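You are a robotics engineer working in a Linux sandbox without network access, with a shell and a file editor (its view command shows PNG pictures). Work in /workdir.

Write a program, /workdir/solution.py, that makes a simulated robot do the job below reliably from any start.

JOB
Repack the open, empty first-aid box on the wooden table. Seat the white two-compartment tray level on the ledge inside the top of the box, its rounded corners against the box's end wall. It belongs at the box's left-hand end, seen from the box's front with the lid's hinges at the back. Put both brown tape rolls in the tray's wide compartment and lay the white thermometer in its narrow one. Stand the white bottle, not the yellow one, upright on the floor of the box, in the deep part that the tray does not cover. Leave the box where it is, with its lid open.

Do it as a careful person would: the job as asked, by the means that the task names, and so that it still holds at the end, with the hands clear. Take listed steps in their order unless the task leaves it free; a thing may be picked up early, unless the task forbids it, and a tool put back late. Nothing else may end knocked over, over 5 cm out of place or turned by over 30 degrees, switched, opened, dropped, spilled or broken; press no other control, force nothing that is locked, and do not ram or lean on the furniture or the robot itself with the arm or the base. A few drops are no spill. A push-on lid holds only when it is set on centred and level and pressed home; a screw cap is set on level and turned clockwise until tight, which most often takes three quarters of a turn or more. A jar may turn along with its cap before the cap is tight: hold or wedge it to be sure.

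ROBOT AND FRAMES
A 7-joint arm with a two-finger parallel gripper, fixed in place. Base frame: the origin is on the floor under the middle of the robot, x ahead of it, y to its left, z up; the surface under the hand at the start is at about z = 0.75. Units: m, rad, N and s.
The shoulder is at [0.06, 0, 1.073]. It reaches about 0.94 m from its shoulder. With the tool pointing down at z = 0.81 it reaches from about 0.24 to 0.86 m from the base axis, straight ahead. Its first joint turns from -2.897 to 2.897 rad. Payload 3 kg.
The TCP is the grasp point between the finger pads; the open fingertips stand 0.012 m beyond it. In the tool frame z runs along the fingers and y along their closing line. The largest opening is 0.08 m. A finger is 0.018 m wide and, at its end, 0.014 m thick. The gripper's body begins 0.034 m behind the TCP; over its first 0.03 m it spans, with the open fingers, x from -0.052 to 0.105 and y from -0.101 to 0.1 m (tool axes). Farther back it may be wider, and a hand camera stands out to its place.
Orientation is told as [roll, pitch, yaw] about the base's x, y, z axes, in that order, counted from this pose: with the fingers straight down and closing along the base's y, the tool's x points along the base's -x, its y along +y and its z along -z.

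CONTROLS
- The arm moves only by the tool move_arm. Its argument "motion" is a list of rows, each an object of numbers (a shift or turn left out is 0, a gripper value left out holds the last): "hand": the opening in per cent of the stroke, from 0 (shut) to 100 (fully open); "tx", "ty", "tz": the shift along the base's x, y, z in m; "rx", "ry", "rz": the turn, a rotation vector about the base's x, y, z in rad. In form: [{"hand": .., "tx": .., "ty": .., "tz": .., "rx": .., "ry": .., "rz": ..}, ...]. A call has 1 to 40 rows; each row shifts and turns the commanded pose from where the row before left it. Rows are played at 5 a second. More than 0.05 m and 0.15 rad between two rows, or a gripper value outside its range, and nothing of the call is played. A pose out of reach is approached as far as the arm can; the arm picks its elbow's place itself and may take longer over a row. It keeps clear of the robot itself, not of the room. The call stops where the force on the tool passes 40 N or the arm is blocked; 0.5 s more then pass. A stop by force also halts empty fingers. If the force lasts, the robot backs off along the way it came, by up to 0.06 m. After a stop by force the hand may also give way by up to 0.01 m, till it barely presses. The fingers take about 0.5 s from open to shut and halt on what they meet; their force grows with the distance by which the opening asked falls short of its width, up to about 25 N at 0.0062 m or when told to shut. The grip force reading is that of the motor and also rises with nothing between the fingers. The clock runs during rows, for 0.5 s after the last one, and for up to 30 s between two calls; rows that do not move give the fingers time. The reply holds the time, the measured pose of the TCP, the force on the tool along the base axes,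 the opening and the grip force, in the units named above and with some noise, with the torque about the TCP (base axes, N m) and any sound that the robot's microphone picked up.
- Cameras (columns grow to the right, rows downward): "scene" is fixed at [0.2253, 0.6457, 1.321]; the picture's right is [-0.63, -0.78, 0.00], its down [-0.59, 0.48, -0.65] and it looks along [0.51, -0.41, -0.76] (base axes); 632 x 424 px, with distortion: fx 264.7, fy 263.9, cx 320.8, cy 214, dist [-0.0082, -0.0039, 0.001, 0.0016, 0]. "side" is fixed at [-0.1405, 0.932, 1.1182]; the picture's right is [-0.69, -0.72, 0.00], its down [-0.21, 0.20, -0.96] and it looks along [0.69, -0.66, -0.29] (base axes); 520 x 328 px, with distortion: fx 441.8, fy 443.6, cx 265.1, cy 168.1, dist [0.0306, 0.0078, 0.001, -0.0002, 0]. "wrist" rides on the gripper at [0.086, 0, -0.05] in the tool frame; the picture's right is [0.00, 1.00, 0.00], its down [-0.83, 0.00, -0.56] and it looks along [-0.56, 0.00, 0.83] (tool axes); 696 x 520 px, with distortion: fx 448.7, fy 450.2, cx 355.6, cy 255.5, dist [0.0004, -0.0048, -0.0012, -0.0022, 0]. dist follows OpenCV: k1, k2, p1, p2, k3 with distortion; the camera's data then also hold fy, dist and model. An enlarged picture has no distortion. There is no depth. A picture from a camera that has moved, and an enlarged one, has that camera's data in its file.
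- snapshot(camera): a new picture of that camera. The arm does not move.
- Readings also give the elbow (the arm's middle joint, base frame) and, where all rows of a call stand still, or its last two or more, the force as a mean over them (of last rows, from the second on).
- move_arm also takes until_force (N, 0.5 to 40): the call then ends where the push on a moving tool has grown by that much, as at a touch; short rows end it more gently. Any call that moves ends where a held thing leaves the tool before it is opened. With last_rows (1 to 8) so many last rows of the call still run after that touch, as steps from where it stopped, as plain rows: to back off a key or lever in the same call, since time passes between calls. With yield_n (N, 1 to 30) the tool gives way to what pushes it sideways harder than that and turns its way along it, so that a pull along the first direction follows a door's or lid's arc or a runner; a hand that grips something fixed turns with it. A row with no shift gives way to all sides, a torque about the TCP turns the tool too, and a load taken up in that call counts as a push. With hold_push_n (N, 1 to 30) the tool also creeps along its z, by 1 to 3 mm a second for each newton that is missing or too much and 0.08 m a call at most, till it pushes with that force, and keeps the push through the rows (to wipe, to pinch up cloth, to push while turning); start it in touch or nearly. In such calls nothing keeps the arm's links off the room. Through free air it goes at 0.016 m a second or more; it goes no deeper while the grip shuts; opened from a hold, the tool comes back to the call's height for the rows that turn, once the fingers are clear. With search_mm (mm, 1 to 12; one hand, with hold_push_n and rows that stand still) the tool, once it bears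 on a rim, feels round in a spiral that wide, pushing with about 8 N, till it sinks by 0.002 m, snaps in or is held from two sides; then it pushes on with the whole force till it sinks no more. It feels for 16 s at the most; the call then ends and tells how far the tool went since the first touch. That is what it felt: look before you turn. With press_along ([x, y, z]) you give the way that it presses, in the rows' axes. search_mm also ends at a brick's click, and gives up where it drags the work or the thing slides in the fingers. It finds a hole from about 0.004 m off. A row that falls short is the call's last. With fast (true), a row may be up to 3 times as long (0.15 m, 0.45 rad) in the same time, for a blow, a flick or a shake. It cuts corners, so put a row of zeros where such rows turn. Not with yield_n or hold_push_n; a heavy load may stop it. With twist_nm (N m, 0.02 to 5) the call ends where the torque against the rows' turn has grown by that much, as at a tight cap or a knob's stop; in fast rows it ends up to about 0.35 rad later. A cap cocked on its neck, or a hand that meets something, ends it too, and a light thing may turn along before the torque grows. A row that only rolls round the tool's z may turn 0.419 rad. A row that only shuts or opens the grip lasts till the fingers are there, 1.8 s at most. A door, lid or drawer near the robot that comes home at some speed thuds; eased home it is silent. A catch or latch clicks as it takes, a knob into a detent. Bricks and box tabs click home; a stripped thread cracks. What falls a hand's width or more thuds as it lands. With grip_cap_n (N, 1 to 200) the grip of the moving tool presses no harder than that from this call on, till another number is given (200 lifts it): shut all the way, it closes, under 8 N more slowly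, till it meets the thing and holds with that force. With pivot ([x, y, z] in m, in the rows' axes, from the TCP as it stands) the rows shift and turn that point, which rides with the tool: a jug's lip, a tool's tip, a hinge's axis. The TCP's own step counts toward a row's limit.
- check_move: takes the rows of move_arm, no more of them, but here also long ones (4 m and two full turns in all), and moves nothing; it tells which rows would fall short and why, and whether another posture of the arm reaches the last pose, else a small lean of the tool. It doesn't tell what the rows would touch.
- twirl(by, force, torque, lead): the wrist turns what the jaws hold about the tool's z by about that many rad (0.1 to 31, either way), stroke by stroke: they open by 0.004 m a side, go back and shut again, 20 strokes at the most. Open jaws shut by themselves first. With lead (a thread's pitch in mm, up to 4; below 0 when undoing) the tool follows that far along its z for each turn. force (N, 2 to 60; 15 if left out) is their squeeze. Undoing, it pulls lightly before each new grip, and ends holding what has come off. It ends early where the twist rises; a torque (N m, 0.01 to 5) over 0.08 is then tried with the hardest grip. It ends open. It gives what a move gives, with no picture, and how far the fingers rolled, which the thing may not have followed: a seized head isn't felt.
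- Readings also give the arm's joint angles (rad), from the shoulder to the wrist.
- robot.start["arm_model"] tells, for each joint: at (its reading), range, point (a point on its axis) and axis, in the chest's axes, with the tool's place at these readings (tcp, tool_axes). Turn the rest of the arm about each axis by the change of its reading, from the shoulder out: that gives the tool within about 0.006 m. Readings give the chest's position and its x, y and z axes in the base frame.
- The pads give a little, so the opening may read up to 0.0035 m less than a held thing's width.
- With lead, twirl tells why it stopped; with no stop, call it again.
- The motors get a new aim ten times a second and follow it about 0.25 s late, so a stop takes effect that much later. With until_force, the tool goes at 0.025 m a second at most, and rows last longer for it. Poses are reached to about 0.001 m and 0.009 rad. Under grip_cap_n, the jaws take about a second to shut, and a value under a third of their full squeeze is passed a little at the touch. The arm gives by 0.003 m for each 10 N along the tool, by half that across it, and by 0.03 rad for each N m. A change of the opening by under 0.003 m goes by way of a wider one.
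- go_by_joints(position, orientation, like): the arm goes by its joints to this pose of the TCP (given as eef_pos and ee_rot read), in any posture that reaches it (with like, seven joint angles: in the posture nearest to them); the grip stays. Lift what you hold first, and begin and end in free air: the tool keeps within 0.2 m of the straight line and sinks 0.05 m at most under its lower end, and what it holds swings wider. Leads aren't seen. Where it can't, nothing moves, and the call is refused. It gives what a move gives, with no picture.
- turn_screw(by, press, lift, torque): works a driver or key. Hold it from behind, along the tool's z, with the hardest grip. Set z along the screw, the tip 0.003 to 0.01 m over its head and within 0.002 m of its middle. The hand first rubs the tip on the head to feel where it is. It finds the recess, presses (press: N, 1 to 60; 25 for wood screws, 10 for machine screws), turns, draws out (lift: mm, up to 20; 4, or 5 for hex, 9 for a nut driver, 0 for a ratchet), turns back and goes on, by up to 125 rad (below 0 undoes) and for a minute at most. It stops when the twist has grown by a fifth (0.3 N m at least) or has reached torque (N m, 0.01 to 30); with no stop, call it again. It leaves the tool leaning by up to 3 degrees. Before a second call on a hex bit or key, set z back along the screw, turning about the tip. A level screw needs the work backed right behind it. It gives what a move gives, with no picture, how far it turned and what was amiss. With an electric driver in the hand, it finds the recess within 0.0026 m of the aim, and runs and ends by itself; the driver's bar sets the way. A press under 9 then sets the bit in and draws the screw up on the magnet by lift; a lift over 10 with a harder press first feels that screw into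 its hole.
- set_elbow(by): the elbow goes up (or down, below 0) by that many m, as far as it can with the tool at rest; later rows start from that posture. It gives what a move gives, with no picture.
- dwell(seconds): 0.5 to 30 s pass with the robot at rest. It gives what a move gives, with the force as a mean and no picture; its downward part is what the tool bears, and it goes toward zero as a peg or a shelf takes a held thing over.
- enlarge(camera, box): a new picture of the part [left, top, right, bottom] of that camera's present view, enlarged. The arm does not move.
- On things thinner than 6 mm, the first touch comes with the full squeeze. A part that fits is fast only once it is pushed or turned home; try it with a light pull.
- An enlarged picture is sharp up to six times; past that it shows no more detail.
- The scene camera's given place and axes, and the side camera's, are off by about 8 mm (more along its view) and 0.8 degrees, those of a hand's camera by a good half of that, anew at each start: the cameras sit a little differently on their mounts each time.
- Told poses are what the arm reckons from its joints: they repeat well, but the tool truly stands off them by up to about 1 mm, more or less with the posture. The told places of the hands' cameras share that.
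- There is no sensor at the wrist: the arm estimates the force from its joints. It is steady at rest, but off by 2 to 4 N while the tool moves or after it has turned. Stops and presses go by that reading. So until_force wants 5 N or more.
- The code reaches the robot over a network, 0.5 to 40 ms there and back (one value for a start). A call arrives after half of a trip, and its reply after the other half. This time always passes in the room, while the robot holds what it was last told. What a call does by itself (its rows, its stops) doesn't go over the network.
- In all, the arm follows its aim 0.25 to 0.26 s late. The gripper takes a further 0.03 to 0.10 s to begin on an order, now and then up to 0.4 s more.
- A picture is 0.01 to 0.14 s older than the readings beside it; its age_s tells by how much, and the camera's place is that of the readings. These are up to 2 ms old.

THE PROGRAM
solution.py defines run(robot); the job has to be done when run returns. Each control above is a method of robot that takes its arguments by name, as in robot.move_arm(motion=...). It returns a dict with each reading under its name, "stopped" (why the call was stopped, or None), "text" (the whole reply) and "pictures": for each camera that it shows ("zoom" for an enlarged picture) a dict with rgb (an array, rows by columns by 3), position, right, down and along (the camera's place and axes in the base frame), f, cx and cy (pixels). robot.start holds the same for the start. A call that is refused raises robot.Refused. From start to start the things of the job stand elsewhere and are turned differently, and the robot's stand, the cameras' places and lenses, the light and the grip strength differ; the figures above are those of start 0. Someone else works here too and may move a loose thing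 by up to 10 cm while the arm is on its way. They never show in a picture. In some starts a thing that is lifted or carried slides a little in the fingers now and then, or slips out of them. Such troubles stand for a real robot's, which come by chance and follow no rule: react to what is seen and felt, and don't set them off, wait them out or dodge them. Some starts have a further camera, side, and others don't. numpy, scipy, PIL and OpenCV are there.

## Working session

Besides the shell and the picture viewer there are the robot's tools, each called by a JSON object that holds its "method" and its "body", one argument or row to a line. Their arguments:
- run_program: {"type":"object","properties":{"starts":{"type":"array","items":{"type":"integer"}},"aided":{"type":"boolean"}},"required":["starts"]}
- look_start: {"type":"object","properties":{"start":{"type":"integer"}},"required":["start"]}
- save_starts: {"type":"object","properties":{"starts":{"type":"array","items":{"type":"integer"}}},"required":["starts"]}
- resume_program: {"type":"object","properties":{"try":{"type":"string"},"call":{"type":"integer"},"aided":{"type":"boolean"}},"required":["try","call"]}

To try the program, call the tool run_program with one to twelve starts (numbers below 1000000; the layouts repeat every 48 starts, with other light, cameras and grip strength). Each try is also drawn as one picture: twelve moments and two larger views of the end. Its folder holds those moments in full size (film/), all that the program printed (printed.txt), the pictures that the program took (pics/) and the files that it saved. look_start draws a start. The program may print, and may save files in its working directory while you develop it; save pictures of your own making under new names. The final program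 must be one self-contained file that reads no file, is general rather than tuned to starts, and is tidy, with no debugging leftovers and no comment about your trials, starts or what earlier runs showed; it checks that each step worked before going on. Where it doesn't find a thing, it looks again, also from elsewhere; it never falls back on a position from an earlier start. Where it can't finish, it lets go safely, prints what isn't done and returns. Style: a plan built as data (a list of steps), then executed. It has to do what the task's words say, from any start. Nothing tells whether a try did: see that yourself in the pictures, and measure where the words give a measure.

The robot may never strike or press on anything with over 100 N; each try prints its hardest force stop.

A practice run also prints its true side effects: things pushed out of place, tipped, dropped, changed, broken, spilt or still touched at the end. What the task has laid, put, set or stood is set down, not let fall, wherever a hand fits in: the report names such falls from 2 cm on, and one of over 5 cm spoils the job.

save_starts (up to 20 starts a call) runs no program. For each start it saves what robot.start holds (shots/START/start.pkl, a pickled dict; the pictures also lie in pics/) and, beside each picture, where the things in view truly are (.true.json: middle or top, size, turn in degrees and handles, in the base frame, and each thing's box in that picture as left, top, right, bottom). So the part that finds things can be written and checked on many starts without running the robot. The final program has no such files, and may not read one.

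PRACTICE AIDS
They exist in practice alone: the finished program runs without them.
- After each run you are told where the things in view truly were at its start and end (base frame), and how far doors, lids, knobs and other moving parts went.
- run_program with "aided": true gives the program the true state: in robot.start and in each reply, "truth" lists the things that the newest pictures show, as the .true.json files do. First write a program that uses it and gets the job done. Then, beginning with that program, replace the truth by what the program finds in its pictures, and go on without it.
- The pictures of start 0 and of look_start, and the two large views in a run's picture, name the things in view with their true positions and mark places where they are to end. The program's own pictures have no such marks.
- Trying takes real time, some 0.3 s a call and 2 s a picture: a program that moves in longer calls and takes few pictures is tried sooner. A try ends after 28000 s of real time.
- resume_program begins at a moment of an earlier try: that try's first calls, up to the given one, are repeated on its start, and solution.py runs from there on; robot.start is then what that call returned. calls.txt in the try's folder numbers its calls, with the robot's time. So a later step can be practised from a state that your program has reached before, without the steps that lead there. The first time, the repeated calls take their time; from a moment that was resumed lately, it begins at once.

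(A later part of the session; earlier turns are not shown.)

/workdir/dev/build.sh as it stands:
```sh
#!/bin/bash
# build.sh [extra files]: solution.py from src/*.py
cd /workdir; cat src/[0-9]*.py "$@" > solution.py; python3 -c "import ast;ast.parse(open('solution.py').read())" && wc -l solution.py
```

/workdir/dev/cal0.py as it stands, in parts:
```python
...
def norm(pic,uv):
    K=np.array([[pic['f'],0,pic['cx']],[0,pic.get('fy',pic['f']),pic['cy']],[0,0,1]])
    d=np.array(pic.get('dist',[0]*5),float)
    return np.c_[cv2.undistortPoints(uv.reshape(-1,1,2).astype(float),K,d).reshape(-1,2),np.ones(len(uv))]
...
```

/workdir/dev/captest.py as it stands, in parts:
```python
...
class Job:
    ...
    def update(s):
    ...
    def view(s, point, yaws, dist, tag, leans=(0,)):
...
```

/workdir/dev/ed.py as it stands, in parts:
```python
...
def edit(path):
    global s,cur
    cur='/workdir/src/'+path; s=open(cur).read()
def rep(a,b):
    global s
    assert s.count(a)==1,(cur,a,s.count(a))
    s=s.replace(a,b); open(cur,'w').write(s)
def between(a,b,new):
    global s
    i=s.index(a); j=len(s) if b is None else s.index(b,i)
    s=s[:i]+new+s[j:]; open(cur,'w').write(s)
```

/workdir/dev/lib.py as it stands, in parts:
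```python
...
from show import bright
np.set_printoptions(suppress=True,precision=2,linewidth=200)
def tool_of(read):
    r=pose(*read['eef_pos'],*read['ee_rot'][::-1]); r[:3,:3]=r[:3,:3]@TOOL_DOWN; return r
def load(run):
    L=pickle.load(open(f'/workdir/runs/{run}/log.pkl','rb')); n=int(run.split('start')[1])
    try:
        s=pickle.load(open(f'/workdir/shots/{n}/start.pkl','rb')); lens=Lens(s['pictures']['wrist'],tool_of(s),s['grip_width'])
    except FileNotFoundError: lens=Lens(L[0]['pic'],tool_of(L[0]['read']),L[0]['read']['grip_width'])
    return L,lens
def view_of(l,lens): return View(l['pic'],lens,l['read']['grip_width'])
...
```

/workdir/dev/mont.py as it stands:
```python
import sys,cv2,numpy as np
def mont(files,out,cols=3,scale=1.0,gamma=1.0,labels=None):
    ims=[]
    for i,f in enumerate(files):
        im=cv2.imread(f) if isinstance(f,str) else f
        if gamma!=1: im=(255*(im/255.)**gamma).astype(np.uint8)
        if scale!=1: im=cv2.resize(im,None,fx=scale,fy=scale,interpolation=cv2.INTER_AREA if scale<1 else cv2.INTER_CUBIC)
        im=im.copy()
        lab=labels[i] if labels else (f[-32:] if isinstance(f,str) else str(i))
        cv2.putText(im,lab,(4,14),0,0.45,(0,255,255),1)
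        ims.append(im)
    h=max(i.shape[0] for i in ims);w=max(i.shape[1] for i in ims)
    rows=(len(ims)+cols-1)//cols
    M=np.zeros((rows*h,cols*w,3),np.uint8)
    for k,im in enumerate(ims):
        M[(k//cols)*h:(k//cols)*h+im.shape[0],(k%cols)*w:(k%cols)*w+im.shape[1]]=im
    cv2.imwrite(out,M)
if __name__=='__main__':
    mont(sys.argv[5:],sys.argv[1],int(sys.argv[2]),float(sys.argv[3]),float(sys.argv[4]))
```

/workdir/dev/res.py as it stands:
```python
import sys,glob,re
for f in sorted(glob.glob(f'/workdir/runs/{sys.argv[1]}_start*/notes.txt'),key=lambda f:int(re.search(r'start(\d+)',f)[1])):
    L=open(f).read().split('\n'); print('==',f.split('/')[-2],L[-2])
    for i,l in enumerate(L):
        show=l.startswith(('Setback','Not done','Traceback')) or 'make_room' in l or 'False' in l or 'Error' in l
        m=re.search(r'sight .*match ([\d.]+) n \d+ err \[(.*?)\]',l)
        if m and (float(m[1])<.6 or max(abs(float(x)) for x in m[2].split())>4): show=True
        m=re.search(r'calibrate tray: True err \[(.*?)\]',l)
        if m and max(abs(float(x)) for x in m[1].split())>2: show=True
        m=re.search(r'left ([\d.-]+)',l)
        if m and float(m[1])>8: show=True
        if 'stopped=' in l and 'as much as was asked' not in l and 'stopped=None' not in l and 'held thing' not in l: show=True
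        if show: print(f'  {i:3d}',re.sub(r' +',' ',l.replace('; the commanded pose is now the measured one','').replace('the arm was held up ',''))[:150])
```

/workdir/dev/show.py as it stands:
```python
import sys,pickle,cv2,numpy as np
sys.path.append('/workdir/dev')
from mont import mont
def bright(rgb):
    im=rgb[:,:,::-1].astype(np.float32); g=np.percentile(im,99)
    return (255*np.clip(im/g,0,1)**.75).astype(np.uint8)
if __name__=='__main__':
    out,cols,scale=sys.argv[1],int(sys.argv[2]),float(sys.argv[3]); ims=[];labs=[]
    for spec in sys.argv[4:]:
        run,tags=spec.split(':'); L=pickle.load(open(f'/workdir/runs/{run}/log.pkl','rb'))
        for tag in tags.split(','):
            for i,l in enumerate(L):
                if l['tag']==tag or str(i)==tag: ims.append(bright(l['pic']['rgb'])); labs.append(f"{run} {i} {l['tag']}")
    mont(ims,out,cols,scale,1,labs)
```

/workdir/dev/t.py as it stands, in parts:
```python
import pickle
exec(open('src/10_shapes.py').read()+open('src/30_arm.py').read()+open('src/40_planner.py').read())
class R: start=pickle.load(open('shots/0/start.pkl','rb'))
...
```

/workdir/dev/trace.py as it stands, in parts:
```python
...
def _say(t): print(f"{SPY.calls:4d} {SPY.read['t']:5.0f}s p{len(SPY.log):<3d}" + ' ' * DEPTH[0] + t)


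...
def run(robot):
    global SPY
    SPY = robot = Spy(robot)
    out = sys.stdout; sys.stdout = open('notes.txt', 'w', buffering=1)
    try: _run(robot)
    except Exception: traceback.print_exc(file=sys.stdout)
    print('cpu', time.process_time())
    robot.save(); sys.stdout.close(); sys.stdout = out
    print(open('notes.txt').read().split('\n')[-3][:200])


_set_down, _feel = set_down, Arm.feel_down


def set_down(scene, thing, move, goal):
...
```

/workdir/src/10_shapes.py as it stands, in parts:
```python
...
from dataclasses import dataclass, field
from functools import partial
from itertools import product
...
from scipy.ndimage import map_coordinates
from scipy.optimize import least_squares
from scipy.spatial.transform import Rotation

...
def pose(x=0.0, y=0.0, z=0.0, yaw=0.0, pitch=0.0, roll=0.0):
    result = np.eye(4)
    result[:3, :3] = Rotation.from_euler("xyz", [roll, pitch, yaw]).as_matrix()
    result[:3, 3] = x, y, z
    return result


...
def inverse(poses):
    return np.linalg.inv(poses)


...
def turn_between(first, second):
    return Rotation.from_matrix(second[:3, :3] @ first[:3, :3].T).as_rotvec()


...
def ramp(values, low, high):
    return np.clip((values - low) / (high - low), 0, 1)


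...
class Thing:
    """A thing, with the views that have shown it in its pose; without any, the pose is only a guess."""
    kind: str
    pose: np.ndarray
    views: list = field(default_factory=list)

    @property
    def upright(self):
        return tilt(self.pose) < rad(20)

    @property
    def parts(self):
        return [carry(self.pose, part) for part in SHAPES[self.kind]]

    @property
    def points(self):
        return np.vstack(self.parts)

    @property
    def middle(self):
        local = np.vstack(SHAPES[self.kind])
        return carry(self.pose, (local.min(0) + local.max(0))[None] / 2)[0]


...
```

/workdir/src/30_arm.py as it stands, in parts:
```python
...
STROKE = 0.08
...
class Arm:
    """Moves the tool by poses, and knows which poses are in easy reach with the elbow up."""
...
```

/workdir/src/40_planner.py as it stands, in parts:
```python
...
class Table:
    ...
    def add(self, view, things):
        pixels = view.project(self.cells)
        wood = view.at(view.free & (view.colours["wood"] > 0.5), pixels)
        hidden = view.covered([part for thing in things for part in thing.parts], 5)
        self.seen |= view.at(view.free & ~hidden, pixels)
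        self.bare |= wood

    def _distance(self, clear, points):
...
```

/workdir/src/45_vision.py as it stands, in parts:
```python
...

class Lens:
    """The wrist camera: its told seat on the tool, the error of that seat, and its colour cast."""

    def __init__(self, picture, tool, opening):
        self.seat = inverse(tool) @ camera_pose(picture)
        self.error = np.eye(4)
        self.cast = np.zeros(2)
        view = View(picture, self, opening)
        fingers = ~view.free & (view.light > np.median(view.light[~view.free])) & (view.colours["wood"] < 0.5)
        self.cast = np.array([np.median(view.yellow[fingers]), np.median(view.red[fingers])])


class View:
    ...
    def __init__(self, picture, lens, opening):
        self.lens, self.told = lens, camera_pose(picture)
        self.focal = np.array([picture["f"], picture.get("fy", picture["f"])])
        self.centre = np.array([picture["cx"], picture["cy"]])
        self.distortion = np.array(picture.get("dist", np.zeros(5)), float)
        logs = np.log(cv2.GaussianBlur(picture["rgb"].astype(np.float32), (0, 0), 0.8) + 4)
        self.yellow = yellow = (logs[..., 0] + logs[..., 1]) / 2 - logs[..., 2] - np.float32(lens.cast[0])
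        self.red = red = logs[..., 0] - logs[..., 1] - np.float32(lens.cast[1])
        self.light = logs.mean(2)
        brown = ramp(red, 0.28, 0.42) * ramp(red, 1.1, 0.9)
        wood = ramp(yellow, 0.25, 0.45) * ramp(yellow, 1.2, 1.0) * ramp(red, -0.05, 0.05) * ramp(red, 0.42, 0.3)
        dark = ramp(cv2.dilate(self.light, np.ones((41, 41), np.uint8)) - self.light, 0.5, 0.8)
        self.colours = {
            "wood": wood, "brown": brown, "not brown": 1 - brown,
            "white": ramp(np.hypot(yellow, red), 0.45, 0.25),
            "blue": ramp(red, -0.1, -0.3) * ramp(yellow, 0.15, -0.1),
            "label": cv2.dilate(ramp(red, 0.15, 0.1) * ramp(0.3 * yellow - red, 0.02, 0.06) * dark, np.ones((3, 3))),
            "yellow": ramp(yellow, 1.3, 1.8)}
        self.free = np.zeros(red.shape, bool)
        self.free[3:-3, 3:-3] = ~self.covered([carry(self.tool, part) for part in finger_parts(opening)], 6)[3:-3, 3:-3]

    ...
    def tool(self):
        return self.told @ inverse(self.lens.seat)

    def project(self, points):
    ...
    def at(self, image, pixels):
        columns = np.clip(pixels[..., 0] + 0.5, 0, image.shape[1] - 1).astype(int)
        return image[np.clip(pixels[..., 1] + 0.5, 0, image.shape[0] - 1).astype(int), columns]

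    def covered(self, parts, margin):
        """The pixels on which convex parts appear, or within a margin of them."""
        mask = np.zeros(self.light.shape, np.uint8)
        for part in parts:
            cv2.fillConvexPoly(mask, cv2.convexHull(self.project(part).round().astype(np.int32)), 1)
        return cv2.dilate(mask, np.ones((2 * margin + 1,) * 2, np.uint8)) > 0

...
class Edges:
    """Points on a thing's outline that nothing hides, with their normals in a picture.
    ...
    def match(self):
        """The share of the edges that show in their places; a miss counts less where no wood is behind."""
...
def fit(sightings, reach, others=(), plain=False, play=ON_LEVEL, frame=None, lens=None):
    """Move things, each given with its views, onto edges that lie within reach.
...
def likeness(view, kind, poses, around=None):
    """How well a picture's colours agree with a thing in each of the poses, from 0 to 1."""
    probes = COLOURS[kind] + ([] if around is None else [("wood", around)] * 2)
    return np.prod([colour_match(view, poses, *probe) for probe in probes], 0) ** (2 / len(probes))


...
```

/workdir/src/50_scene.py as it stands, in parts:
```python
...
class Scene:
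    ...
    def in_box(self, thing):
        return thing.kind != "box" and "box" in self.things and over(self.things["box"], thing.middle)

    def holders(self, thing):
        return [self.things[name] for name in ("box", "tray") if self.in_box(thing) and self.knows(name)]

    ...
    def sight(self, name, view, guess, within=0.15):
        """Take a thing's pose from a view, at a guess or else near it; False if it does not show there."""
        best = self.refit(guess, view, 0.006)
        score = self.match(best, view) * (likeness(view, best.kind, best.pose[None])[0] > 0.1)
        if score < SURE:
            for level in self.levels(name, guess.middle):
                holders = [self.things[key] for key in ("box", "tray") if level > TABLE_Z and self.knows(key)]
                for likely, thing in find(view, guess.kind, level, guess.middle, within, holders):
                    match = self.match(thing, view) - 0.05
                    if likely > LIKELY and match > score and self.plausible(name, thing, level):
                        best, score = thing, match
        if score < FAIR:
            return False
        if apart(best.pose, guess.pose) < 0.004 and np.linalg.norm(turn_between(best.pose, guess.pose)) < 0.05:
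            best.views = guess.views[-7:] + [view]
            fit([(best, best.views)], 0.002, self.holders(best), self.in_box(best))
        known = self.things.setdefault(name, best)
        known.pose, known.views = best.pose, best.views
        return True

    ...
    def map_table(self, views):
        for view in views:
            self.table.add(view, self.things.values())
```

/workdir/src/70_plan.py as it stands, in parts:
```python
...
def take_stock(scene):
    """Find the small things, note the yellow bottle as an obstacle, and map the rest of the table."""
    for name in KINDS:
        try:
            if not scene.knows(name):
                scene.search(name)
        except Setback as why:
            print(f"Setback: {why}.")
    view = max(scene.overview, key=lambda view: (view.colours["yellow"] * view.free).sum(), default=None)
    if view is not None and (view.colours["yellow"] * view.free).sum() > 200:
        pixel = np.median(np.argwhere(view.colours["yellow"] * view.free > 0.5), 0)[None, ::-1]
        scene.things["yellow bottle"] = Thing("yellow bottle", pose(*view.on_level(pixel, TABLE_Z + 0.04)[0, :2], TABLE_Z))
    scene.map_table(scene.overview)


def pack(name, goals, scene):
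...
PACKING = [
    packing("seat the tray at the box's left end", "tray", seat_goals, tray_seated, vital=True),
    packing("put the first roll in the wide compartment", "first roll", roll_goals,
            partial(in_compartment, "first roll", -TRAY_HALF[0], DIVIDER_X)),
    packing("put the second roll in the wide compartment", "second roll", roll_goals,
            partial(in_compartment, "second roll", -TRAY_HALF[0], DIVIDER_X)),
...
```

View /workdir/view/a.png

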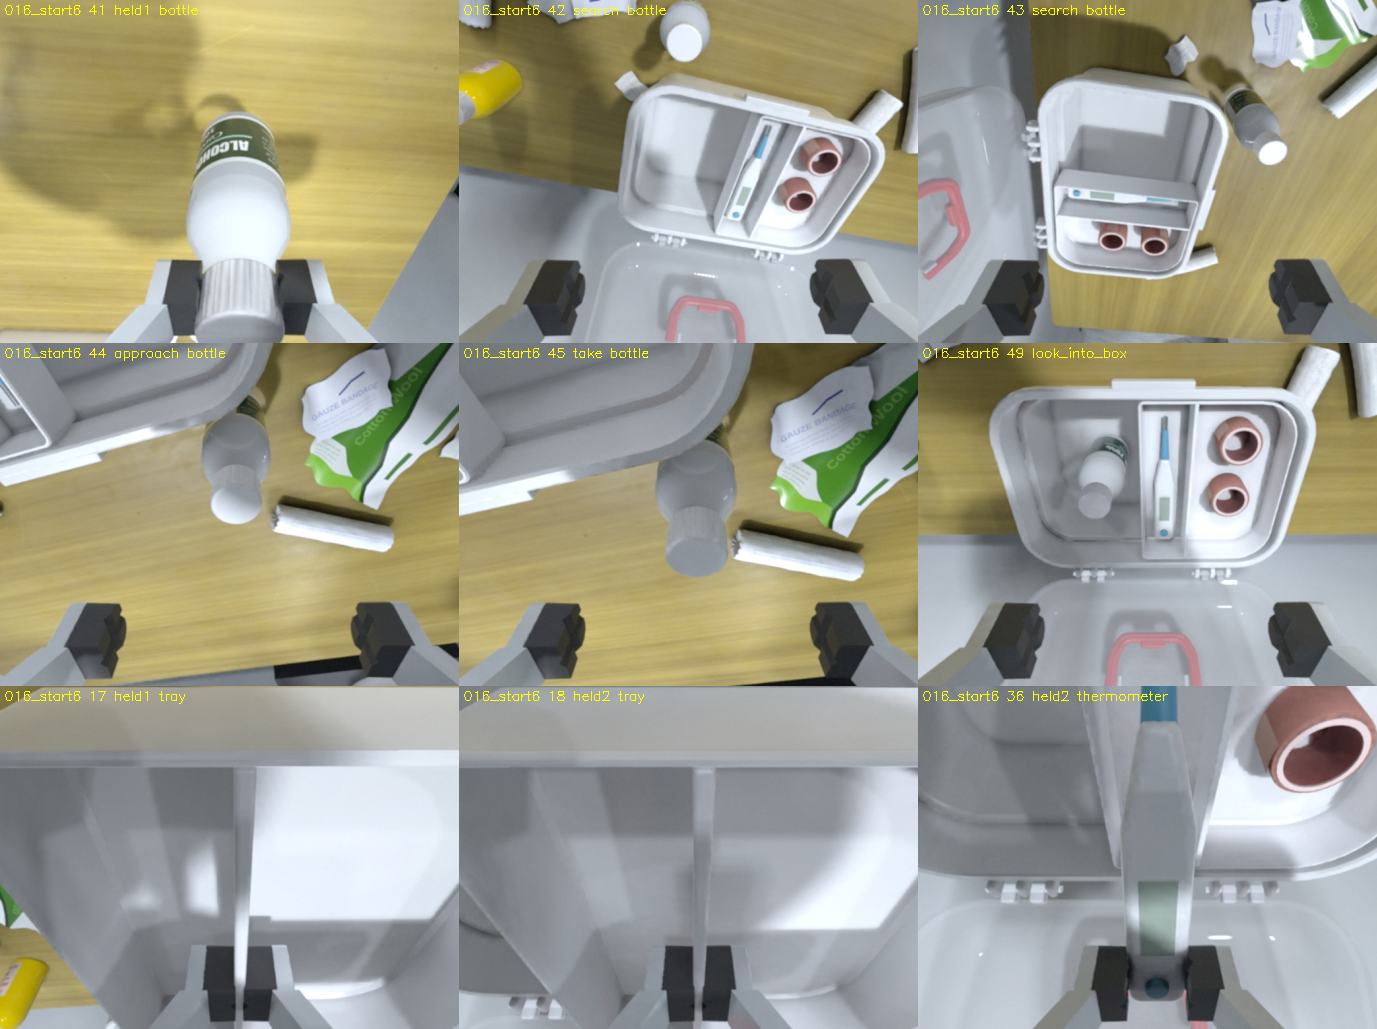

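```bash
cd /workdir/dev && grep -n "colours\[" ../src/*.py | cut -c1-150 && python3 - <<'PYEOF'
from ed import *
import re
edit('10_shapes.py')
rep("from functools import partial","from functools import lru_cache, partial")
rep("from scipy.optimize import least_squares\n","")
edit('45_vision.py')
between("        self.yellow = yellow = (","        self.free = np.zeros",'''        self.yellow = (logs[..., 0] + logs[..., 1]) / 2 - logs[..., 2] - np.float32(lens.cast[0])
        self.red = logs[..., 0] - logs[..., 1] - np.float32(lens.cast[1])
        self.light = logs.mean(2)
''')
rep("np.zeros(red.shape, bool)","np.zeros(self.light.shape, bool)")
rep('''    @property
    def camera(self):''','''    @lru_cache(maxsize=8)
    def shows(self, colour):
        """How well each pixel shows a colour, from 0 to 1."""
        return SHADES[colour](self.yellow, self.red, self.light)

    @property
    def camera(self):''')
rep('''class Lens:''','''def brown(yellow, red, light):
    return ramp(red, 0.28, 0.42) * ramp(red, 1.1, 0.9)


def wood(yellow, red, light):
    return ramp(yellow, 0.25, 0.45) * ramp(yellow, 1.2, 1.0) * ramp(red, -0.05, 0.05) * ramp(red, 0.42, 0.3)


def green_label(yellow, red, light):
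    dark = ramp(cv2.dilate(light, np.ones((41, 41))) - light, 0.5, 0.8)
    return cv2.dilate(ramp(red, 0.15, 0.1) * ramp(0.3 * yellow - red, 0.02, 0.06) * dark, np.ones((3, 3)))


SHADES = {
    "wood": wood, "brown": brown, "label": green_label,
    "not brown": lambda *planes: 1 - brown(*planes),
    "white": lambda yellow, red, light: ramp(np.hypot(yellow, red), 0.45, 0.25),
    "blue": lambda yellow, red, light: ramp(red, -0.1, -0.3) * ramp(yellow, 0.15, -0.1),
    "yellow": lambda yellow, red, light: ramp(yellow, 1.3, 1.8),
}


class Lens:''')
for f in ('40_planner.py','45_vision.py','50_scene.py','70_plan.py'):
    p='/workdir/src/'+f; s=open(p).read(); open(p,'w').write(re.sub(r'\.colours\[([^\]]*)\]',r'.shows(\1)',s))
edit('50_scene.py')
rep('''            best.views = guess.views[-7:] + [view]
            fit([(best, best.views)], 0.002, self.holders(best), self.in_box(best))
''','''            joint = Thing(best.kind, best.pose, guess.views[-5:] + [view])
            fit([(joint, joint.views)], 0.002, self.holders(best), self.in_box(best))
            best = joint if self.match(joint, view) > score - 0.15 else best
''')
edit('70_plan.py')
rep('''    scene.map_table(scene.overview)
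''','''    scene.map_table(scene.overview)
    scene.overview = []
''')
edit('40_planner.py')
rep('''        pixels = view.project(self.cells)
        wood = view.at(view.free & (view.shows("wood") > 0.5), pixels)
        hidden = view.covered([part for thing in things for part in thing.parts], 5)
        self.seen |= view.at(view.free & ~hidden, pixels)
        self.bare |= wood
''','''        pixels = np.array([view.project(row) for row in self.cells])
        hidden = view.covered([part for thing in things for part in thing.parts], 5)
        self.seen |= view.at(view.free & ~hidden, pixels)
        self.bare |= view.at(view.free & (view.shows("wood") > 0.5), pixels)
''')
s=open('trace.py').read().replace("print('cpu', time.process_time())","print('cpu', round(time.process_time()), 'rss', __import__('resource').getrusage(0).ru_maxrss // 1024)")
open('trace.py','w').write(s)
PYEOF
cat > t13.py <<'PYEOF'
from lib import *
IN_HAND=np.array([.008,.001,.008,.02,.15,.02])
for run in sorted(glob.glob('/workdir/runs/016*/log.pkl')):
    run=run.split('/')[-2]; L,lens=load(run); out=[]
    for l in L:
        if l['tag'].startswith('held') and l['tag'].split()[1] in ('tray','thermometer'):
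            lens.error=l['lens']; v=view_of(l,lens); kind=l['tag'].split()[1]; tool=tool_of(l['read'])
            t=Thing(kind,tool@inverse(l['grip'])); m0=Edges(v,t,plain=True).match(); P=t.pose
            fit([(t,[v])],.005,plain=True,play=IN_HAND,frame=tool); d=inverse(tool)@t.pose@l['grip']
            out.append(f"{l['tag'][4:8]} {m0:.2f}>{Edges(v,t,plain=True).match():.2f} lk{likeness(v,kind,P[None])[0]:.2f} {d[[0,2],3]*1000} {np.degrees(turn_between(np.eye(4),d))[1]:.1f}")
    print(run[4:],' | '.join(out))
PYEOF
sed -i 's/precision=2/precision=1/' lib.py; python3 t13.py
```

```text
../src/40_planner.py:79:        wood = view.at(view.free & (view.colours["wood"] > 0.5), pixels)
../src/45_vision.py:19:        fingers = ~view.free & (view.light > np.median(view.light[~view.free])) & (view.colours["wood"] < 0.5)
../src/45_vision.py:195:        behind = self.view.at(self.view.colours["wood"], self.view.project(self.points) + 3 * tolerance * self.normals)
../src/45_vision.py:275:    return np.where(view.at(view.free, pixels), view.at(view.colours[colour], pixels), 0.45).max(2).mean(1)
../src/45_vision.py:311:    rows, columns = np.nonzero(((view.colours[colour] > 0.5) & view.free)[::2, ::2])
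../src/50_scene.py:81:                if np.array_split(self.overview[-1].colours["wood"], 4, 1)[::side][-1].mean() < 0.06:
../src/70_plan.py:39:    view = max(scene.overview, key=lambda view: (view.colours["yellow"] * view.free).sum(), default=None)
../src/70_plan.py:40:    if view is not None and (view.colours["yellow"] * view.free).sum() > 200:
../src/70_plan.py:41:        pixel = np.median(np.argwhere(view.colours["yellow"] * view.free > 0.5), 0)[None, ::-1]
start10 1 tr 0.78>0.79 lk0.52 [0.3 0.6] 0.4 | 2 tr 0.38>0.81 lk0.48 [0.6 0. ] 0.4 | 1 th 0.81>0.93 lk0.74 [-1.2  4. ] 1.6 | 2 th 0.90>0.94 lk0.74 [0.4 1.9] -4.6
start11 1 tr 0.56>0.72 lk0.30 [1.  2.2] 2.0 | 2 tr 0.56>0.56 lk0.32 [0.  2.6] 2.7 | 1 th 0.81>0.99 lk0.66 [-0.5  1.9] -1.8 | 2 th 0.69>0.85 lk0.66 [0.8 1.3] -2.0
start14 1 tr 0.29>0.83 lk0.39 [1.2 0.3] 4.5 | 2 tr 0.65>0.91 lk0.39 [-0.7 -0.1] 0.2 | 1 th 0.25>0.78 lk0.33 [ 1.  -2.1] -1.4 | 2 th 0.77>0.90 lk0.33 [-3.7  3.1] 0.0
start16 1 tr 0.68>0.66 lk0.50 [-0.6  4.4] 0.2 | 2 tr 0.79>0.79 lk0.50 [-0.9  3.6] -0.2 | 1 th 0.75>0.76 lk0.33 [-0.1  0.2] 0.8 | 2 th 0.86>0.81 lk0.33 [-1.3  1.4] 2.3
start17 1 tr 0.25>0.74 lk0.48 [-0.6 -0.5] -0.2 | 2 tr 0.38>0.65 lk0.48 [-0.8  0.7] 0.1 | 1 th 0.96>0.92 lk0.74 [-1.1  1.5] -1.5 | 2 th 0.75>0.93 lk0.74 [-3.   2.9] -1.8
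start19 1 tr 0.35>0.48 lk0.43 [-1.9  1.4] -1.7 | 2 tr 0.35>0.40 lk0.43 [-0.4  1.2] 0.0 | 1 th 0.68>0.96 lk0.94 [ 1.7 -5. ] 5.1 | 2 th 0.84>0.89 lk1.00 [-0.8 -2.5] 11.0 | 1 th 0.67>0.93 lk0.33 [-4.1  3.9] -1.0 | 2 th 0.86>0.76 lk0.33 [-0.6  0.4] -0.3
start51 1 tr 0.85>0.80 lk0.53 [-0.6  1.6] 0.8 | 2 tr 0.87>0.75 lk0.46 [0.9 0.4] 0.4 | 1 th 0.91>0.98 lk0.87 [ 1.6 -2.6] 6.4 | 2 th 0.84>0.98 lk0.87 [ 2.1 -2.9] 6.5 | 1 th 0.70>0.95 lk0.94 [-1.8  1.8] 0.9 | 2 th 0.72>0.90 lk0.88 [-2.2  2.4] 0.3
start6 1 tr 0.29>0.43 lk0.44 [0.7 5.7] 3.4 | 2 tr 0.30>0.44 lk0.41 [-0.1  7.5] 2.9 | 1 th 0.87>0.94 lk0.74 [-0.5  2.9] -1.5 | 2 th 0.47>0.88 lk0.66 [-4.6  4.3] -3.2
start7 1 tr 0.74>0.74 lk0.41 [ 0.4 -0.6] 0.3 | 2 tr 0.74>0.86 lk0.41 [ 0.3 -1. ] 0.2 | 1 th 0.93>0.97 lk0.74 [-1.5  2.3] -0.2 | 2 th 0.68>0.92 lk0.74 [-2.2  2.6] 0.1
start9 1 tr 0.37>0.82 lk0.34 [-0.7 -0.5] 0.6 | 2 tr 0.45>0.87 lk0.34 [-0.6 -1.7] 0.3 | 1 th 0.62>0.87 lk0.36 [-3.3  1.7] 0.8 | 2 th 0.42>0.88 lk0.36 [-1.4 -0.8] -0.1
```

```bash
cd /workdir/dev && python3 - <<'PYEOF'
s=open('trace.py').read()
open('trace.py','w').write(s[:s.index("\n\n_set_down, _feel")])
PYEOF
cat > chaos.py <<'PYEOF'


# dev only: lets a held thing go, or loosens the grip, somewhere on its way
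CHAOS = eval(open('/workdir/dev/chaos.txt').read())
PACKING[:] = [PACKING[k] for k in CHAOS['steps']]
_rng = np.random.default_rng(int(time.time() * 1000) % 100000 + __import__('os').getpid())
_left = dict(CHAOS['events']); _armed = {}
_take, _play = take, Arm.play


def take(scene, thing, move, match):
    _armed.clear()
    if thing.kind in _left:
        mode, low, high = _left.pop(thing.kind)
        _armed.update(mode=mode, start=(move.start @ move.grip)[:3, 3], goal=(move.goal @ move.grip)[:3, 3], share=_rng.uniform(low, high))
    _take(scene, thing, move, match)


def _chaos_play(arm, rows, **options):
    if _armed and arm.opening == 0:
        places = np.array(arm.reading['eef_pos']) + np.cumsum([[r.get(k, 0) for k in ('tx', 'ty', 'tz')] for r in rows], 0)
        whole = np.linalg.norm((_armed['goal'] - _armed['start'])[:2])
        due = (places[:, 2] > _armed['start'][2] + 0.06) & (np.linalg.norm((places - _armed['goal'])[:, :2], axis=1) <= whole * (1 - _armed['share']) + 0.006)
        if due.any():
            k, mode = int(due.argmax()) + 1, _armed['mode']; _armed.clear()
            _say(f'CHAOS {mode} at {places[k - 1] * 100}')
            if mode == 'drop':
                tail = [dict(r) for r in rows[k:k + 2]] or [{}]
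                tail[0]['hand'] = (arm.width + 0.004) / STROKE * 100
                _play(arm, (rows[:k] + tail)[-40:] if k < 38 else tail); _play(arm, [{'hand': 0}] * 2); arm.aim = arm.pose
                arm.reading['stopped'] = 'the held thing left the tool'
                return False
            _play(arm, rows[:k])
            _play(arm, [{'hand': 0}] * 3, grip_cap_n=CHAOS.get('cap', 1)); _play(arm, [{'hand': 0}] * 2, grip_cap_n=200)
            return _play(arm, rows[k:], **options) if rows[k:] else True
    return _play(arm, rows, **options)


Arm.play = _chaos_play
PYEOF
echo "dict(steps=[0,4], events={'bottle': ('drop', -0.2, 0.8)})" > chaos.txt; cd ..; dev/build.sh dev/trace.py dev/chaos.py
```

```text
1648 solution.py
```

{"method": "run_program", "body": {
  "starts": [18,20,21,22,24,25],
  "aided": true
}}

```text
start 18: the program ran to its end; ended at 188 s after 118 calls; force stops 0; side effects: none; picture: runs/017_start18/film.png
truly, at the start (base frame, m): lift-out tray middle [0.595, 0.264, 0.766], turned -88.0 degrees; first-aid box ledge top [0.827, 0.244, 0.814], turned -89.0 degrees; plaster tape roll middle [0.512, 0.626, 0.762], turned 28.0 degrees; wide tray well top [0.594, 0.284, 0.753], turned -88.0 degrees; plaster tape roll middle [0.444, 0.185, 0.762], turned 137.0 degrees; digital thermometer middle [0.397, 0.528, 0.755], turned 6.0 degrees; narrow tray well top [0.596, 0.224, 0.753], turned -88.0 degrees; alcohol bottle middle [0.367, 0.309, 0.806], turned -159.0 degrees; bottle cap middle [0.367, 0.309, 0.857], turned -159.0 degrees; thermometer button middle [0.344, 0.522, 0.762], slid to -0.0 (shut 0.0, open 0.001)
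truly, at the end (base frame, m): lift-out tray middle [0.826, 0.244, 0.831], turned -89.0 degrees; first-aid box ledge top [0.826, 0.246, 0.814], turned -90.0 degrees; plaster tape roll middle [0.512, 0.626, 0.762], turned 28.0 degrees; wide tray well top [0.826, 0.264, 0.817], turned -89.0 degrees; plaster tape roll middle [0.444, 0.185, 0.762], turned 137.0 degrees; digital thermometer middle [0.397, 0.528, 0.755], turned 6.0 degrees; narrow tray well top [0.827, 0.204, 0.817], turned -89.0 degrees; alcohol bottle middle [0.826, 0.131, 0.809], turned -80.0 degrees; long wrapped bandage middle [0.566, 0.034, 0.762]; torn foil wrapper middle [0.662, -0.019, 0.753], its own corners [[0.642, 0.052, 0.75], [0.581, -0.009, 0.762], [0.686, -0.099, 0.77], [0.734, -0.028, 0.759]], 100% lying open; torn paper sleeve middle [0.691, 0.014, 0.754], its own corners [[0.662, 0.038, 0.754], [0.68, -0.018, 0.759], [0.724, -0.008, 0.765], [0.704, 0.048, 0.76]], 100% lying open; paper scrap middle [0.628, -0.083, 0.754], its own corners [[0.607, -0.089, 0.75], [0.639, -0.102, 0.75], [0.643, -0.08, 0.755], [0.618, -0.064, 0.75]], 100% lying open; bottle cap middle [0.826, 0.131, 0.86], turned -80.0 degrees
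truly, parts that move: thermometer button slides from 0 (shut) to 1 (open) mm: -0 at the start, -0 to -0 on the way, -0 at the end; clear case lid turns from 0 (shut) to 95 (open) degrees: -0 at the start, -0 to -0 on the way, -0 at the end; red latch turns from 0 (shut) to 70 (open) degrees: 70.7 at the start, 70.7 to 70.7 on the way, 70.7 at the end; first-aid box lid turns from 0 (shut) to 90 (open) degrees: 107.7 at the start, 107.7 to 109 on the way, 108.9 at the end; red carry handle turns from 0 (shut) to 90 (open) degrees: 0.3 at the start, 0.3 to 0.3 on the way, 0.3 at the end
The box is packed.

start 20: the program ran to its end; ended at 224 s after 128 calls; force stops 0; side effects: none; picture: runs/017_start20/film.png
truly, at the start (base frame, m): lift-out tray middle [0.531, 0.544, 0.766], turned -48.0 degrees; first-aid box ledge top [0.303, 0.695, 0.814], turned 46.0 degrees; plaster tape roll middle [0.254, 0.399, 0.762], turned -22.0 degrees; wide tray well top [0.518, 0.558, 0.753], turned -48.0 degrees; plaster tape roll middle [0.612, 0.204, 0.762], turned 157.0 degrees; digital thermometer middle [0.389, 0.201, 0.755], turned -68.0 degrees; narrow tray well top [0.558, 0.514, 0.753], turned -48.0 degrees; alcohol bottle middle [0.719, 0.434, 0.806], turned 88.0 degrees; long gauze roll middle [0.277, 0.515, 0.763]; thermometer button middle [0.369, 0.25, 0.762], slid to -0.0 (shut 0.0, open 0.001); short gauze roll middle [0.287, 0.572, 0.764]; bottle cap middle [0.719, 0.434, 0.857], turned 88.0 degrees; first-aid box middle [0.34, 0.736, 0.802], turned 46.0 degrees
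truly, at the end (base frame, m): lift-out tray middle [0.304, 0.695, 0.831], turned 46.0 degrees; first-aid box ledge top [0.304, 0.694, 0.814], turned 45.0 degrees; plaster tape roll middle [0.254, 0.399, 0.762], turned -22.0 degrees; wide tray well top [0.29, 0.68, 0.817], turned 46.0 degrees; plaster tape roll middle [0.612, 0.204, 0.762], turned 157.0 degrees; digital thermometer middle [0.389, 0.201, 0.755], turned -68.0 degrees; narrow tray well top [0.332, 0.723, 0.817], turned 46.0 degrees; alcohol bottle middle [0.384, 0.756, 0.809], turned -2.0 degrees; long gauze roll middle [0.276, 0.512, 0.763]; short gauze roll middle [0.29, 0.573, 0.764]
truly, parts that move: thermometer button slides from 0 (shut) to 1 (open) mm: -0 at the start, -0 to -0 on the way, -0 at the end; red latch turns from 0 (shut) to 70 (open) degrees: 70.7 at the start, 70.7 to 70.7 on the way, 70.7 at the end; first-aid box lid turns from 0 (shut) to 90 (open) degrees: 107.7 at the start, 107.7 to 108.5 on the way, 108.4 at the end; red carry handle turns from 0 (shut) to 90 (open) degrees: 0.3 at the start, 0.3 to 0.3 on the way, 0.3 at the end; clear case lid turns from 0 (shut) to 95 (open) degrees: -0 at the start, -0 to -0 on the way, -0 at the end
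The box is packed.

start 21: the program ran to its end; ended at 265 s after 158 calls; force stops 0; side effects: none; picture: runs/017_start21/film.png
truly, at the start (base frame, m): lift-out tray middle [0.286, -0.556, 0.766], turned 2.0 degrees; first-aid box ledge top [0.344, -0.777, 0.814], turned -179.0 degrees; plaster tape roll middle [0.538, -0.452, 0.762], turned 57.0 degrees; wide tray well top [0.266, -0.557, 0.753], turned 2.0 degrees; plaster tape roll middle [0.403, -0.223, 0.762], turned -16.0 degrees; digital thermometer middle [0.474, -0.342, 0.755], turned 0.0 degrees; narrow tray well top [0.326, -0.555, 0.753], turned 2.0 degrees; alcohol bottle middle [0.213, -0.224, 0.806], turned -163.0 degrees; first-aid box well top [0.233, -0.779, 0.753], turned -179.0 degrees; bottle cap middle [0.213, -0.224, 0.857], turned -163.0 degrees; thermometer button middle [0.421, -0.342, 0.762], slid to -0.0 (shut 0.0, open 0.001); long wrapped bandage middle [0.134, -0.516, 0.762]
truly, at the end (base frame, m): lift-out tray middle [0.344, -0.776, 0.831], turned -179.0 degrees; first-aid box ledge top [0.345, -0.776, 0.814], turned -180.0 degrees; plaster tape roll middle [0.538, -0.452, 0.762], turned 57.0 degrees; wide tray well top [0.364, -0.776, 0.817], turned -179.0 degrees; plaster tape roll middle [0.403, -0.223, 0.762], turned -16.0 degrees; digital thermometer middle [0.474, -0.342, 0.755], turned 0.0 degrees; narrow tray well top [0.304, -0.777, 0.817], turned -179.0 degrees; alcohol bottle middle [0.232, -0.778, 0.809], turned 110.0 degrees; first-aid box well top [0.234, -0.777, 0.753], turned -180.0 degrees; long wrapped bandage middle [0.133, -0.513, 0.763]; thermometer button middle [0.421, -0.342, 0.762], slid to -0.0 (shut 0.0, open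 0.001); torn foil wrapper middle [0.081, -0.612, 0.753], its own corners [[0.152, -0.592, 0.75], [0.091, -0.531, 0.762], [0.001, -0.636, 0.77], [0.072, -0.684, 0.759]], 100% lying open; paper scrap middle [0.017, -0.578, 0.754], its own corners [[0.011, -0.557, 0.75], [-0.002, -0.589, 0.75], [0.02, -0.593, 0.755], [0.036, -0.568, 0.75]], 100% lying open; torn paper sleeve middle [0.114, -0.641, 0.754], its own corners [[0.138, -0.612, 0.754], [0.082, -0.63, 0.759], [0.092, -0.674, 0.765], [0.148, -0.654, 0.76]], 100% lying open; bottle cap middle [0.232, -0.778, 0.86], turned 110.0 degrees
truly, parts that move: thermometer button slides from 0 (shut) to 1 (open) mm: -0 at the start, -0 to -0 on the way, -0 at the end; clear case lid turns from 0 (shut) to 95 (open) degrees: -0 at the start, -0 to -0 on the way, -0 at the end; red latch turns from 0 (shut) to 70 (open) degrees: 70.7 at the start, 70.7 to 70.7 on the way, 70.7 at the end; first-aid box lid turns from 0 (shut) to 90 (open) degrees: 107.7 at the start, 107.7 to 108.6 on the way, 108.6 at the end; red carry handle turns from 0 (shut) to 90 (open) degrees: 0.3 at the start, 0.3 to 0.3 on the way, 0.3 at the end
The box is packed.

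start 22: the program ran to its end; ended at 179 s after 112 calls; force stops 0; side effects: none; picture: runs/017_start22/film.png
truly, at the start (base frame, m): lift-out tray middle [0.585, 0.213, 0.766], turned -21.0 degrees; first-aid box ledge top [0.777, 0.244, 0.814], turned -89.0 degrees; plaster tape roll middle [0.516, 0.546, 0.762], turned -37.0 degrees; wide tray well top [0.566, 0.22, 0.753], turned -21.0 degrees; plaster tape roll middle [0.408, 0.543, 0.762], turned 3.0 degrees; digital thermometer middle [0.274, 0.351, 0.755], turned 125.0 degrees; narrow tray well top [0.622, 0.199, 0.753], turned -21.0 degrees; alcohol bottle middle [0.312, 0.464, 0.806], turned 43.0 degrees; bottle cap middle [0.312, 0.464, 0.857], turned 43.0 degrees; long gauze roll middle [0.668, 0.39, 0.763]; short gauze roll middle [0.702, 0.343, 0.764]
truly, at the end (base frame, m): lift-out tray middle [0.777, 0.245, 0.831], turned -89.0 degrees; first-aid box ledge top [0.777, 0.246, 0.814], turned -90.0 degrees; plaster tape roll middle [0.516, 0.546, 0.762], turned -37.0 degrees; wide tray well top [0.776, 0.265, 0.817], turned -89.0 degrees; plaster tape roll middle [0.408, 0.543, 0.762], turned 3.0 degrees; digital thermometer middle [0.274, 0.351, 0.755], turned 125.0 degrees; narrow tray well top [0.778, 0.205, 0.817], turned -89.0 degrees; alcohol bottle middle [0.777, 0.135, 0.809], turned -55.0 degrees; long wrapped bandage middle [0.516, 0.034, 0.762]; bottle cap middle [0.777, 0.135, 0.86], turned -55.0 degrees; torn foil wrapper middle [0.612, -0.019, 0.753], its own corners [[0.592, 0.052, 0.75], [0.531, -0.009, 0.762], [0.636, -0.099, 0.77], [0.684, -0.028, 0.759]], 100% lying open; torn paper sleeve middle [0.641, 0.014, 0.754], its own corners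 [[0.612, 0.038, 0.754], [0.63, -0.018, 0.759], [0.674, -0.008, 0.765], [0.654, 0.048, 0.76]], 100% lying open; paper scrap middle [0.578, -0.083, 0.754], its own corners [[0.557, -0.089, 0.75], [0.589, -0.102, 0.75], [0.593, -0.08, 0.755], [0.568, -0.064, 0.75]], 100% lying open; bottle cap middle [0.76, -0.093, 0.839], turned -58.0 degrees; paper scrap middle [0.737, 0.054, 0.753], its own corners [[0.738, 0.077, 0.751], [0.717, 0.049, 0.751], [0.735, 0.032, 0.753], [0.754, 0.059, 0.75]], 100% lying open; first-aid box middle [0.779, 0.191, 0.802], turned -90.0 degrees
truly, parts that move: thermometer button slides from 0 (shut) to 1 (open) mm: -0 at the start, -0 to -0 on the way, -0 at the end; clear case lid turns from 0 (shut) to 95 (open) degrees: -0 at the start, -0 to -0 on the way, -0 at the end; red latch turns from 0 (shut) to 70 (open) degrees: 70.7 at the start, 70.7 to 70.7 on the way, 70.7 at the end; first-aid box lid turns from 0 (shut) to 90 (open) degrees: 107.7 at the start, 107.7 to 108.7 on the way, 108.7 at the end; red carry handle turns from 0 (shut) to 90 (open) degrees: 0.3 at the start, 0.3 to 0.3 on the way, 0.3 at the end
The box is packed.

start 24: the program ran to its end; ended at 182 s after 115 calls; force stops 0; side effects: none; picture: runs/017_start24/film.png
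truly, at the start (base frame, m): lift-out tray middle [0.524, 0.302, 0.766], turned -156.0 degrees; first-aid box ledge top [0.777, 0.344, 0.814], turned -89.0 degrees; plaster tape roll middle [0.491, 0.73, 0.762], turned -145.0 degrees; wide tray well top [0.542, 0.31, 0.753], turned -156.0 degrees; plaster tape roll middle [0.209, 0.371, 0.762], turned 1.0 degrees; digital thermometer middle [0.391, 0.528, 0.755], turned -85.0 degrees; narrow tray well top [0.488, 0.286, 0.753], turned -156.0 degrees; alcohol bottle middle [0.321, 0.292, 0.806], turned -150.0 degrees; bottle cap middle [0.321, 0.292, 0.857], turned -150.0 degrees; thermometer button middle [0.386, 0.582, 0.762], slid to -0.0 (shut 0.0, open 0.001)
truly, at the end (base frame, m): lift-out tray middle [0.777, 0.344, 0.831], turned -89.0 degrees; first-aid box ledge top [0.777, 0.345, 0.814], turned -90.0 degrees; plaster tape roll middle [0.491, 0.73, 0.762], turned -145.0 degrees; wide tray well top [0.776, 0.364, 0.817], turned -89.0 degrees; plaster tape roll middle [0.209, 0.371, 0.762], turned 1.0 degrees; digital thermometer middle [0.391, 0.528, 0.755], turned -85.0 degrees; narrow tray well top [0.777, 0.304, 0.817], turned -89.0 degrees; alcohol bottle middle [0.778, 0.232, 0.809], turned -135.0 degrees; long wrapped bandage middle [0.517, 0.134, 0.762]; torn foil wrapper middle [0.612, 0.081, 0.753], its own corners [[0.592, 0.151, 0.75], [0.531, 0.091, 0.762], [0.636, 0.001, 0.77], [0.684, 0.072, 0.759]], 100% lying open; paper scrap middle [0.578, 0.017, 0.754], its own corners [[0.557, 0.011, 0.75], [0.589, -0.002, 0.75], [0.593, 0.02, 0.755], [0.568, 0.036, 0.75]], 100% lying open; torn paper sleeve middle [0.641, 0.114, 0.754], its own corners [[0.612, 0.138, 0.754], [0.63, 0.082,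 0.759], [0.674, 0.092, 0.765], [0.654, 0.148, 0.76]], 100% lying open; bottle cap middle [0.778, 0.232, 0.86], turned -135.0 degrees; clear case lid middle [0.559, -0.098, 0.778], turned to -0.0 degrees (shut 0.0, open 95.0); bottle cap middle [0.76, 0.007, 0.839], turned -58.0 degrees; alcohol swab sachet middle [0.575, -0.075, 0.756]
truly, parts that move: thermometer button slides from 0 (shut) to 1 (open) mm: -0 at the start, -0 to -0 on the way, -0 at the end; clear case lid turns from 0 (shut) to 95 (open) degrees: -0 at the start, -0 to -0 on the way, -0 at the end; red latch turns from 0 (shut) to 70 (open) degrees: 70.7 at the start, 70.7 to 70.7 on the way, 70.7 at the end; first-aid box lid turns from 0 (shut) to 90 (open) degrees: 107.7 at the start, 107.7 to 108.5 on the way, 108.5 at the end; red carry handle turns from 0 (shut) to 90 (open) degrees: 0.3 at the start, 0.3 to 0.3 on the way, 0.3 at the end
The box is packed.

start 25: the program ran to its end; ended at 223 s after 116 calls; force stops 0; side effects: none; picture: runs/017_start25/film.png
truly, at the start (base frame, m): lift-out tray middle [0.459, 0.61, 0.766], turned 173.0 degrees; first-aid box ledge top [0.233, 0.765, 0.814], turned 46.0 degrees; plaster tape roll middle [0.198, 0.269, 0.762], turned 100.0 degrees; wide tray well top [0.479, 0.608, 0.753], turned 173.0 degrees; plaster tape roll middle [0.573, 0.339, 0.762], turned 88.0 degrees; digital thermometer middle [0.282, 0.319, 0.755], turned 96.0 degrees; narrow tray well top [0.419, 0.615, 0.753], turned 173.0 degrees; alcohol bottle middle [0.714, 0.484, 0.806], turned 150.0 degrees; first-aid box well top [0.31, 0.845, 0.753], turned 46.0 degrees; long gauze roll middle [0.206, 0.586, 0.763]; short gauze roll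 middle [0.216, 0.643, 0.764]; red latch middle [0.151, 0.921, 1.047], turned to 70.7 degrees (shut 0.0, open 70.0); thermometer button middle [0.288, 0.265, 0.762], slid to -0.0 (shut 0.0, open 0.001); first-aid box middle [0.27, 0.807, 0.802], turned 46.0 degrees; first-aid box lid middle [0.163, 0.91, 0.932], turned to 107.7 degrees (shut 0.0, open 90.0)
truly, at the end (base frame, m): lift-out tray middle [0.232, 0.767, 0.831], turned 46.0 degrees; first-aid box ledge top [0.231, 0.765, 0.814], turned 45.0 degrees; plaster tape roll middle [0.198, 0.269, 0.762], turned 100.0 degrees; wide tray well top [0.218, 0.753, 0.817], turned 46.0 degrees; plaster tape roll middle [0.573, 0.339, 0.762], turned 88.0 degrees; digital thermometer middle [0.282, 0.319, 0.755], turned 96.0 degrees; narrow tray well top [0.26, 0.796, 0.817], turned 46.0 degrees; alcohol bottle middle [0.313, 0.827, 0.809], turned -25.0 degrees; long gauze roll middle [0.206, 0.586, 0.763]; short gauze roll middle [0.216, 0.643, 0.764]
truly, parts that move: red latch turns from 0 (shut) to 70 (open) degrees: 70.7 at the start, 70.7 to 70.7 on the way, 70.7 at the end; thermometer button slides from 0 (shut) to 1 (open) mm: -0 at the start, -0 to -0 on the way, -0 at the end; first-aid box lid turns from 0 (shut) to 90 (open) degrees: 107.7 at the start, 107.7 to 108 on the way, 108 at the end; red carry handle turns from 0 (shut) to 90 (open) degrees: 0.3 at the start, 0.3 to 0.3 on the way, 0.3 at the end; clear case lid turns from 0 (shut) to 95 (open) degrees: -0 at the start, -0 to -0 on the way, -0 at the end
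The box is packed.
```

```bash
cd /workdir; python3 dev/res.py 017; for s in 18 20 21 22 24 25; do echo == $s; grep -A14 CHAOS runs/017_start$s/notes.txt | grep -E "CHAOS|sight bottle|best_move|make_room" | cut -c1-130 | head -5; done
```

```text
== 017_start18 cpu 29 rss 229
   54 Setback: (the held thing left the tool).
== 017_start20 cpu 25 rss 222
   50 Setback: (the held thing left the tool).
   54  77 136s p19 make_room bottle
== 017_start21 cpu 36 rss 242
   23  44 90s p13 sight bottle bottle: False 
   24 Setback: the bottle does not show.
   30  60 115s p18 sight bottle bottle: False 
   31  63 118s p19 sight bottle bottle: False 
   32 Setback: the bottle does not show.
   72 Setback: (the held thing left the tool).
== 017_start22 cpu 29 rss 217
   54 Setback: (the held thing left the tool).
== 017_start24 cpu 25 rss 222
   55 Setback: (the held thing left the tool).
== 017_start25 cpu 25 rss 227
   41  65 132s p17 sight bottle bottle: False 
   42 Setback: the bottle is not where it was.
   48  71 146s p19 sight bottle bottle: True match 0.56 n 1 err [1.1 0.3 2. ] tilt 0/0
   58 Setback: (the held thing left the tool).
   60  88 168s p22 sight bottle bottle: False 
== 18
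  84   132s p19  CHAOS drop at [68.  10.7 98.4]
  91   147s p20  sight bottle bottle: True match 0.86 n 1 err [-0.7 -0.5  2. ] tilt 0/0
  91   147s p20 best_move bottle: grip [  0.   0. 105.] z [ 0.  0. -1.] goal [82.6 13.3 75.3]
  91   147s p20  best_move bottle: grip [  0.   0. 105.] z [ 0.  0. -1.] goal [82.6 13.3 75.3]
  94   152s p21  sight bottle bottle: True match 0.74 n 1 err [-1.  -0.7  2. ] tilt 0/0
== 20
  70   125s p18  CHAOS drop at [30.3 58.5 98.5]
  77   136s p19  sight bottle bottle: True match 0.88 n 1 err [ 1.2 -2.1  0. ] tilt 90/90
  77   136s p19 best_move bottle: None
  77   136s p19 make_room bottle
  77   136s p19  best_move bottle: grip [  0.   0. 102.] z [-1.  0. -0.] goal [41.2 43.6 75. ]
== 21
 124   207s p32  CHAOS drop at [ 21.3 -51.9  97.7]
 131   220s p33  sight bottle bottle: True match 0.91 n 1 err [0.3 0.2 2. ] tilt 0/0
 131   220s p33 best_move bottle: grip [  0.    0.  105.9] z [-0.1  0.  -1. ] goal [ 23.3 -77.7  75.3]
 131   220s p33  best_move bottle: grip [  0.    0.  105.9] z [-0.1  0.  -1. ] goal [ 23.3 -77.7  75.3]
 134   224s p34  sight bottle bottle: True match 0.80 n 1 err [0.2 0.2 2. ] tilt 0/0
== 22
  78   132s p19  CHAOS drop at [39.5 42.6 94.4]
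  85   141s p20  sight bottle bottle: True match 0.90 n 1 err [0.  0.2 2. ] tilt 0/0
  85   141s p20 best_move bottle: grip [  0.   0. 105.] z [ 0.  0. -1.] goal [77.7 13.3 75.3]
  85   141s p20  best_move bottle: grip [  0.   0. 105.] z [ 0.  0. -1.] goal [77.7 13.3 75.3]
  88   145s p21  sight bottle bottle: True match 0.76 n 1 err [-0.3  0.1  2. ] tilt 0/0
== 24
  84   136s p20  CHAOS drop at [53.3 24.7 96.9]
  91   148s p21  sight bottle bottle: True match 0.88 n 1 err [0.7 0.2 2. ] tilt 0/0
  91   148s p21 best_move bottle: grip [  0.   0. 105.] z [ 0.  0. -1.] goal [77.7 23.2 75.3]
  91   148s p21  best_move bottle: grip [  0.   0. 105.] z [ 0.  0. -1.] goal [77.7 23.2 75.3]
  94   152s p22  sight bottle bottle: True match 0.73 n 2 err [ 0.6 -0.1  2. ] tilt 0/0
== 25
  81   156s p21  CHAOS drop at [25.5 63.7 98.5]
  88   168s p22  sight bottle bottle: False 
  91   176s p23  sight bottle bottle: True match 0.72 n 1 err [-0.1  0.2  2. ] tilt 0/0
  91   176s p23 best_move bottle: grip [  0.    0.  107.6] z [-0.4  0.  -0.9] goal [31.3 82.8 75.3]
  91   176s p23  best_move bottle: grip [  0.    0.  107.6] z [-0.4  0.  -0.9] goal [31.3 82.8 75.3]
```

```bash
cd /workdir && sed -n 20,36p runs/017_start21/notes.txt | cut -c1-150; python3 dev/show.py view/a.png 3 0.66 017_start21:12,17,18 017_start25:16,18,21
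```

```text
  41    72s p12 search thermometer
  41    72s p12  candidates thermometer: [(0.95, [48, -34]), (0.37, [-14, -67]), (0.33, [-20, -65])]
  41    72s p12 search bottle
  41    72s p12  candidates bottle: [(0.29, [14, -52])]
  44    90s p13  sight bottle bottle: False 
Setback: the bottle does not show.
  44    90s p13 search bottle
  44    90s p13  candidates bottle: []
  44    90s p13  survey 
   [call 55 t=104.5] stopped=None force=[-0.3, 5.1, 0.8] ['out of reach, approached as far as the arm can: row 1']
  57   106s p17  candidates bottle: [(0.26, [9, -56]), (0.26, [8, -63])]
  60   115s p18  sight bottle bottle: False 
  63   118s p19  sight bottle bottle: False 
Setback: the bottle does not show.
  63   118s p19 search bottle
  63   118s p19  candidates bottle: []
  63   118s p19  survey 
```

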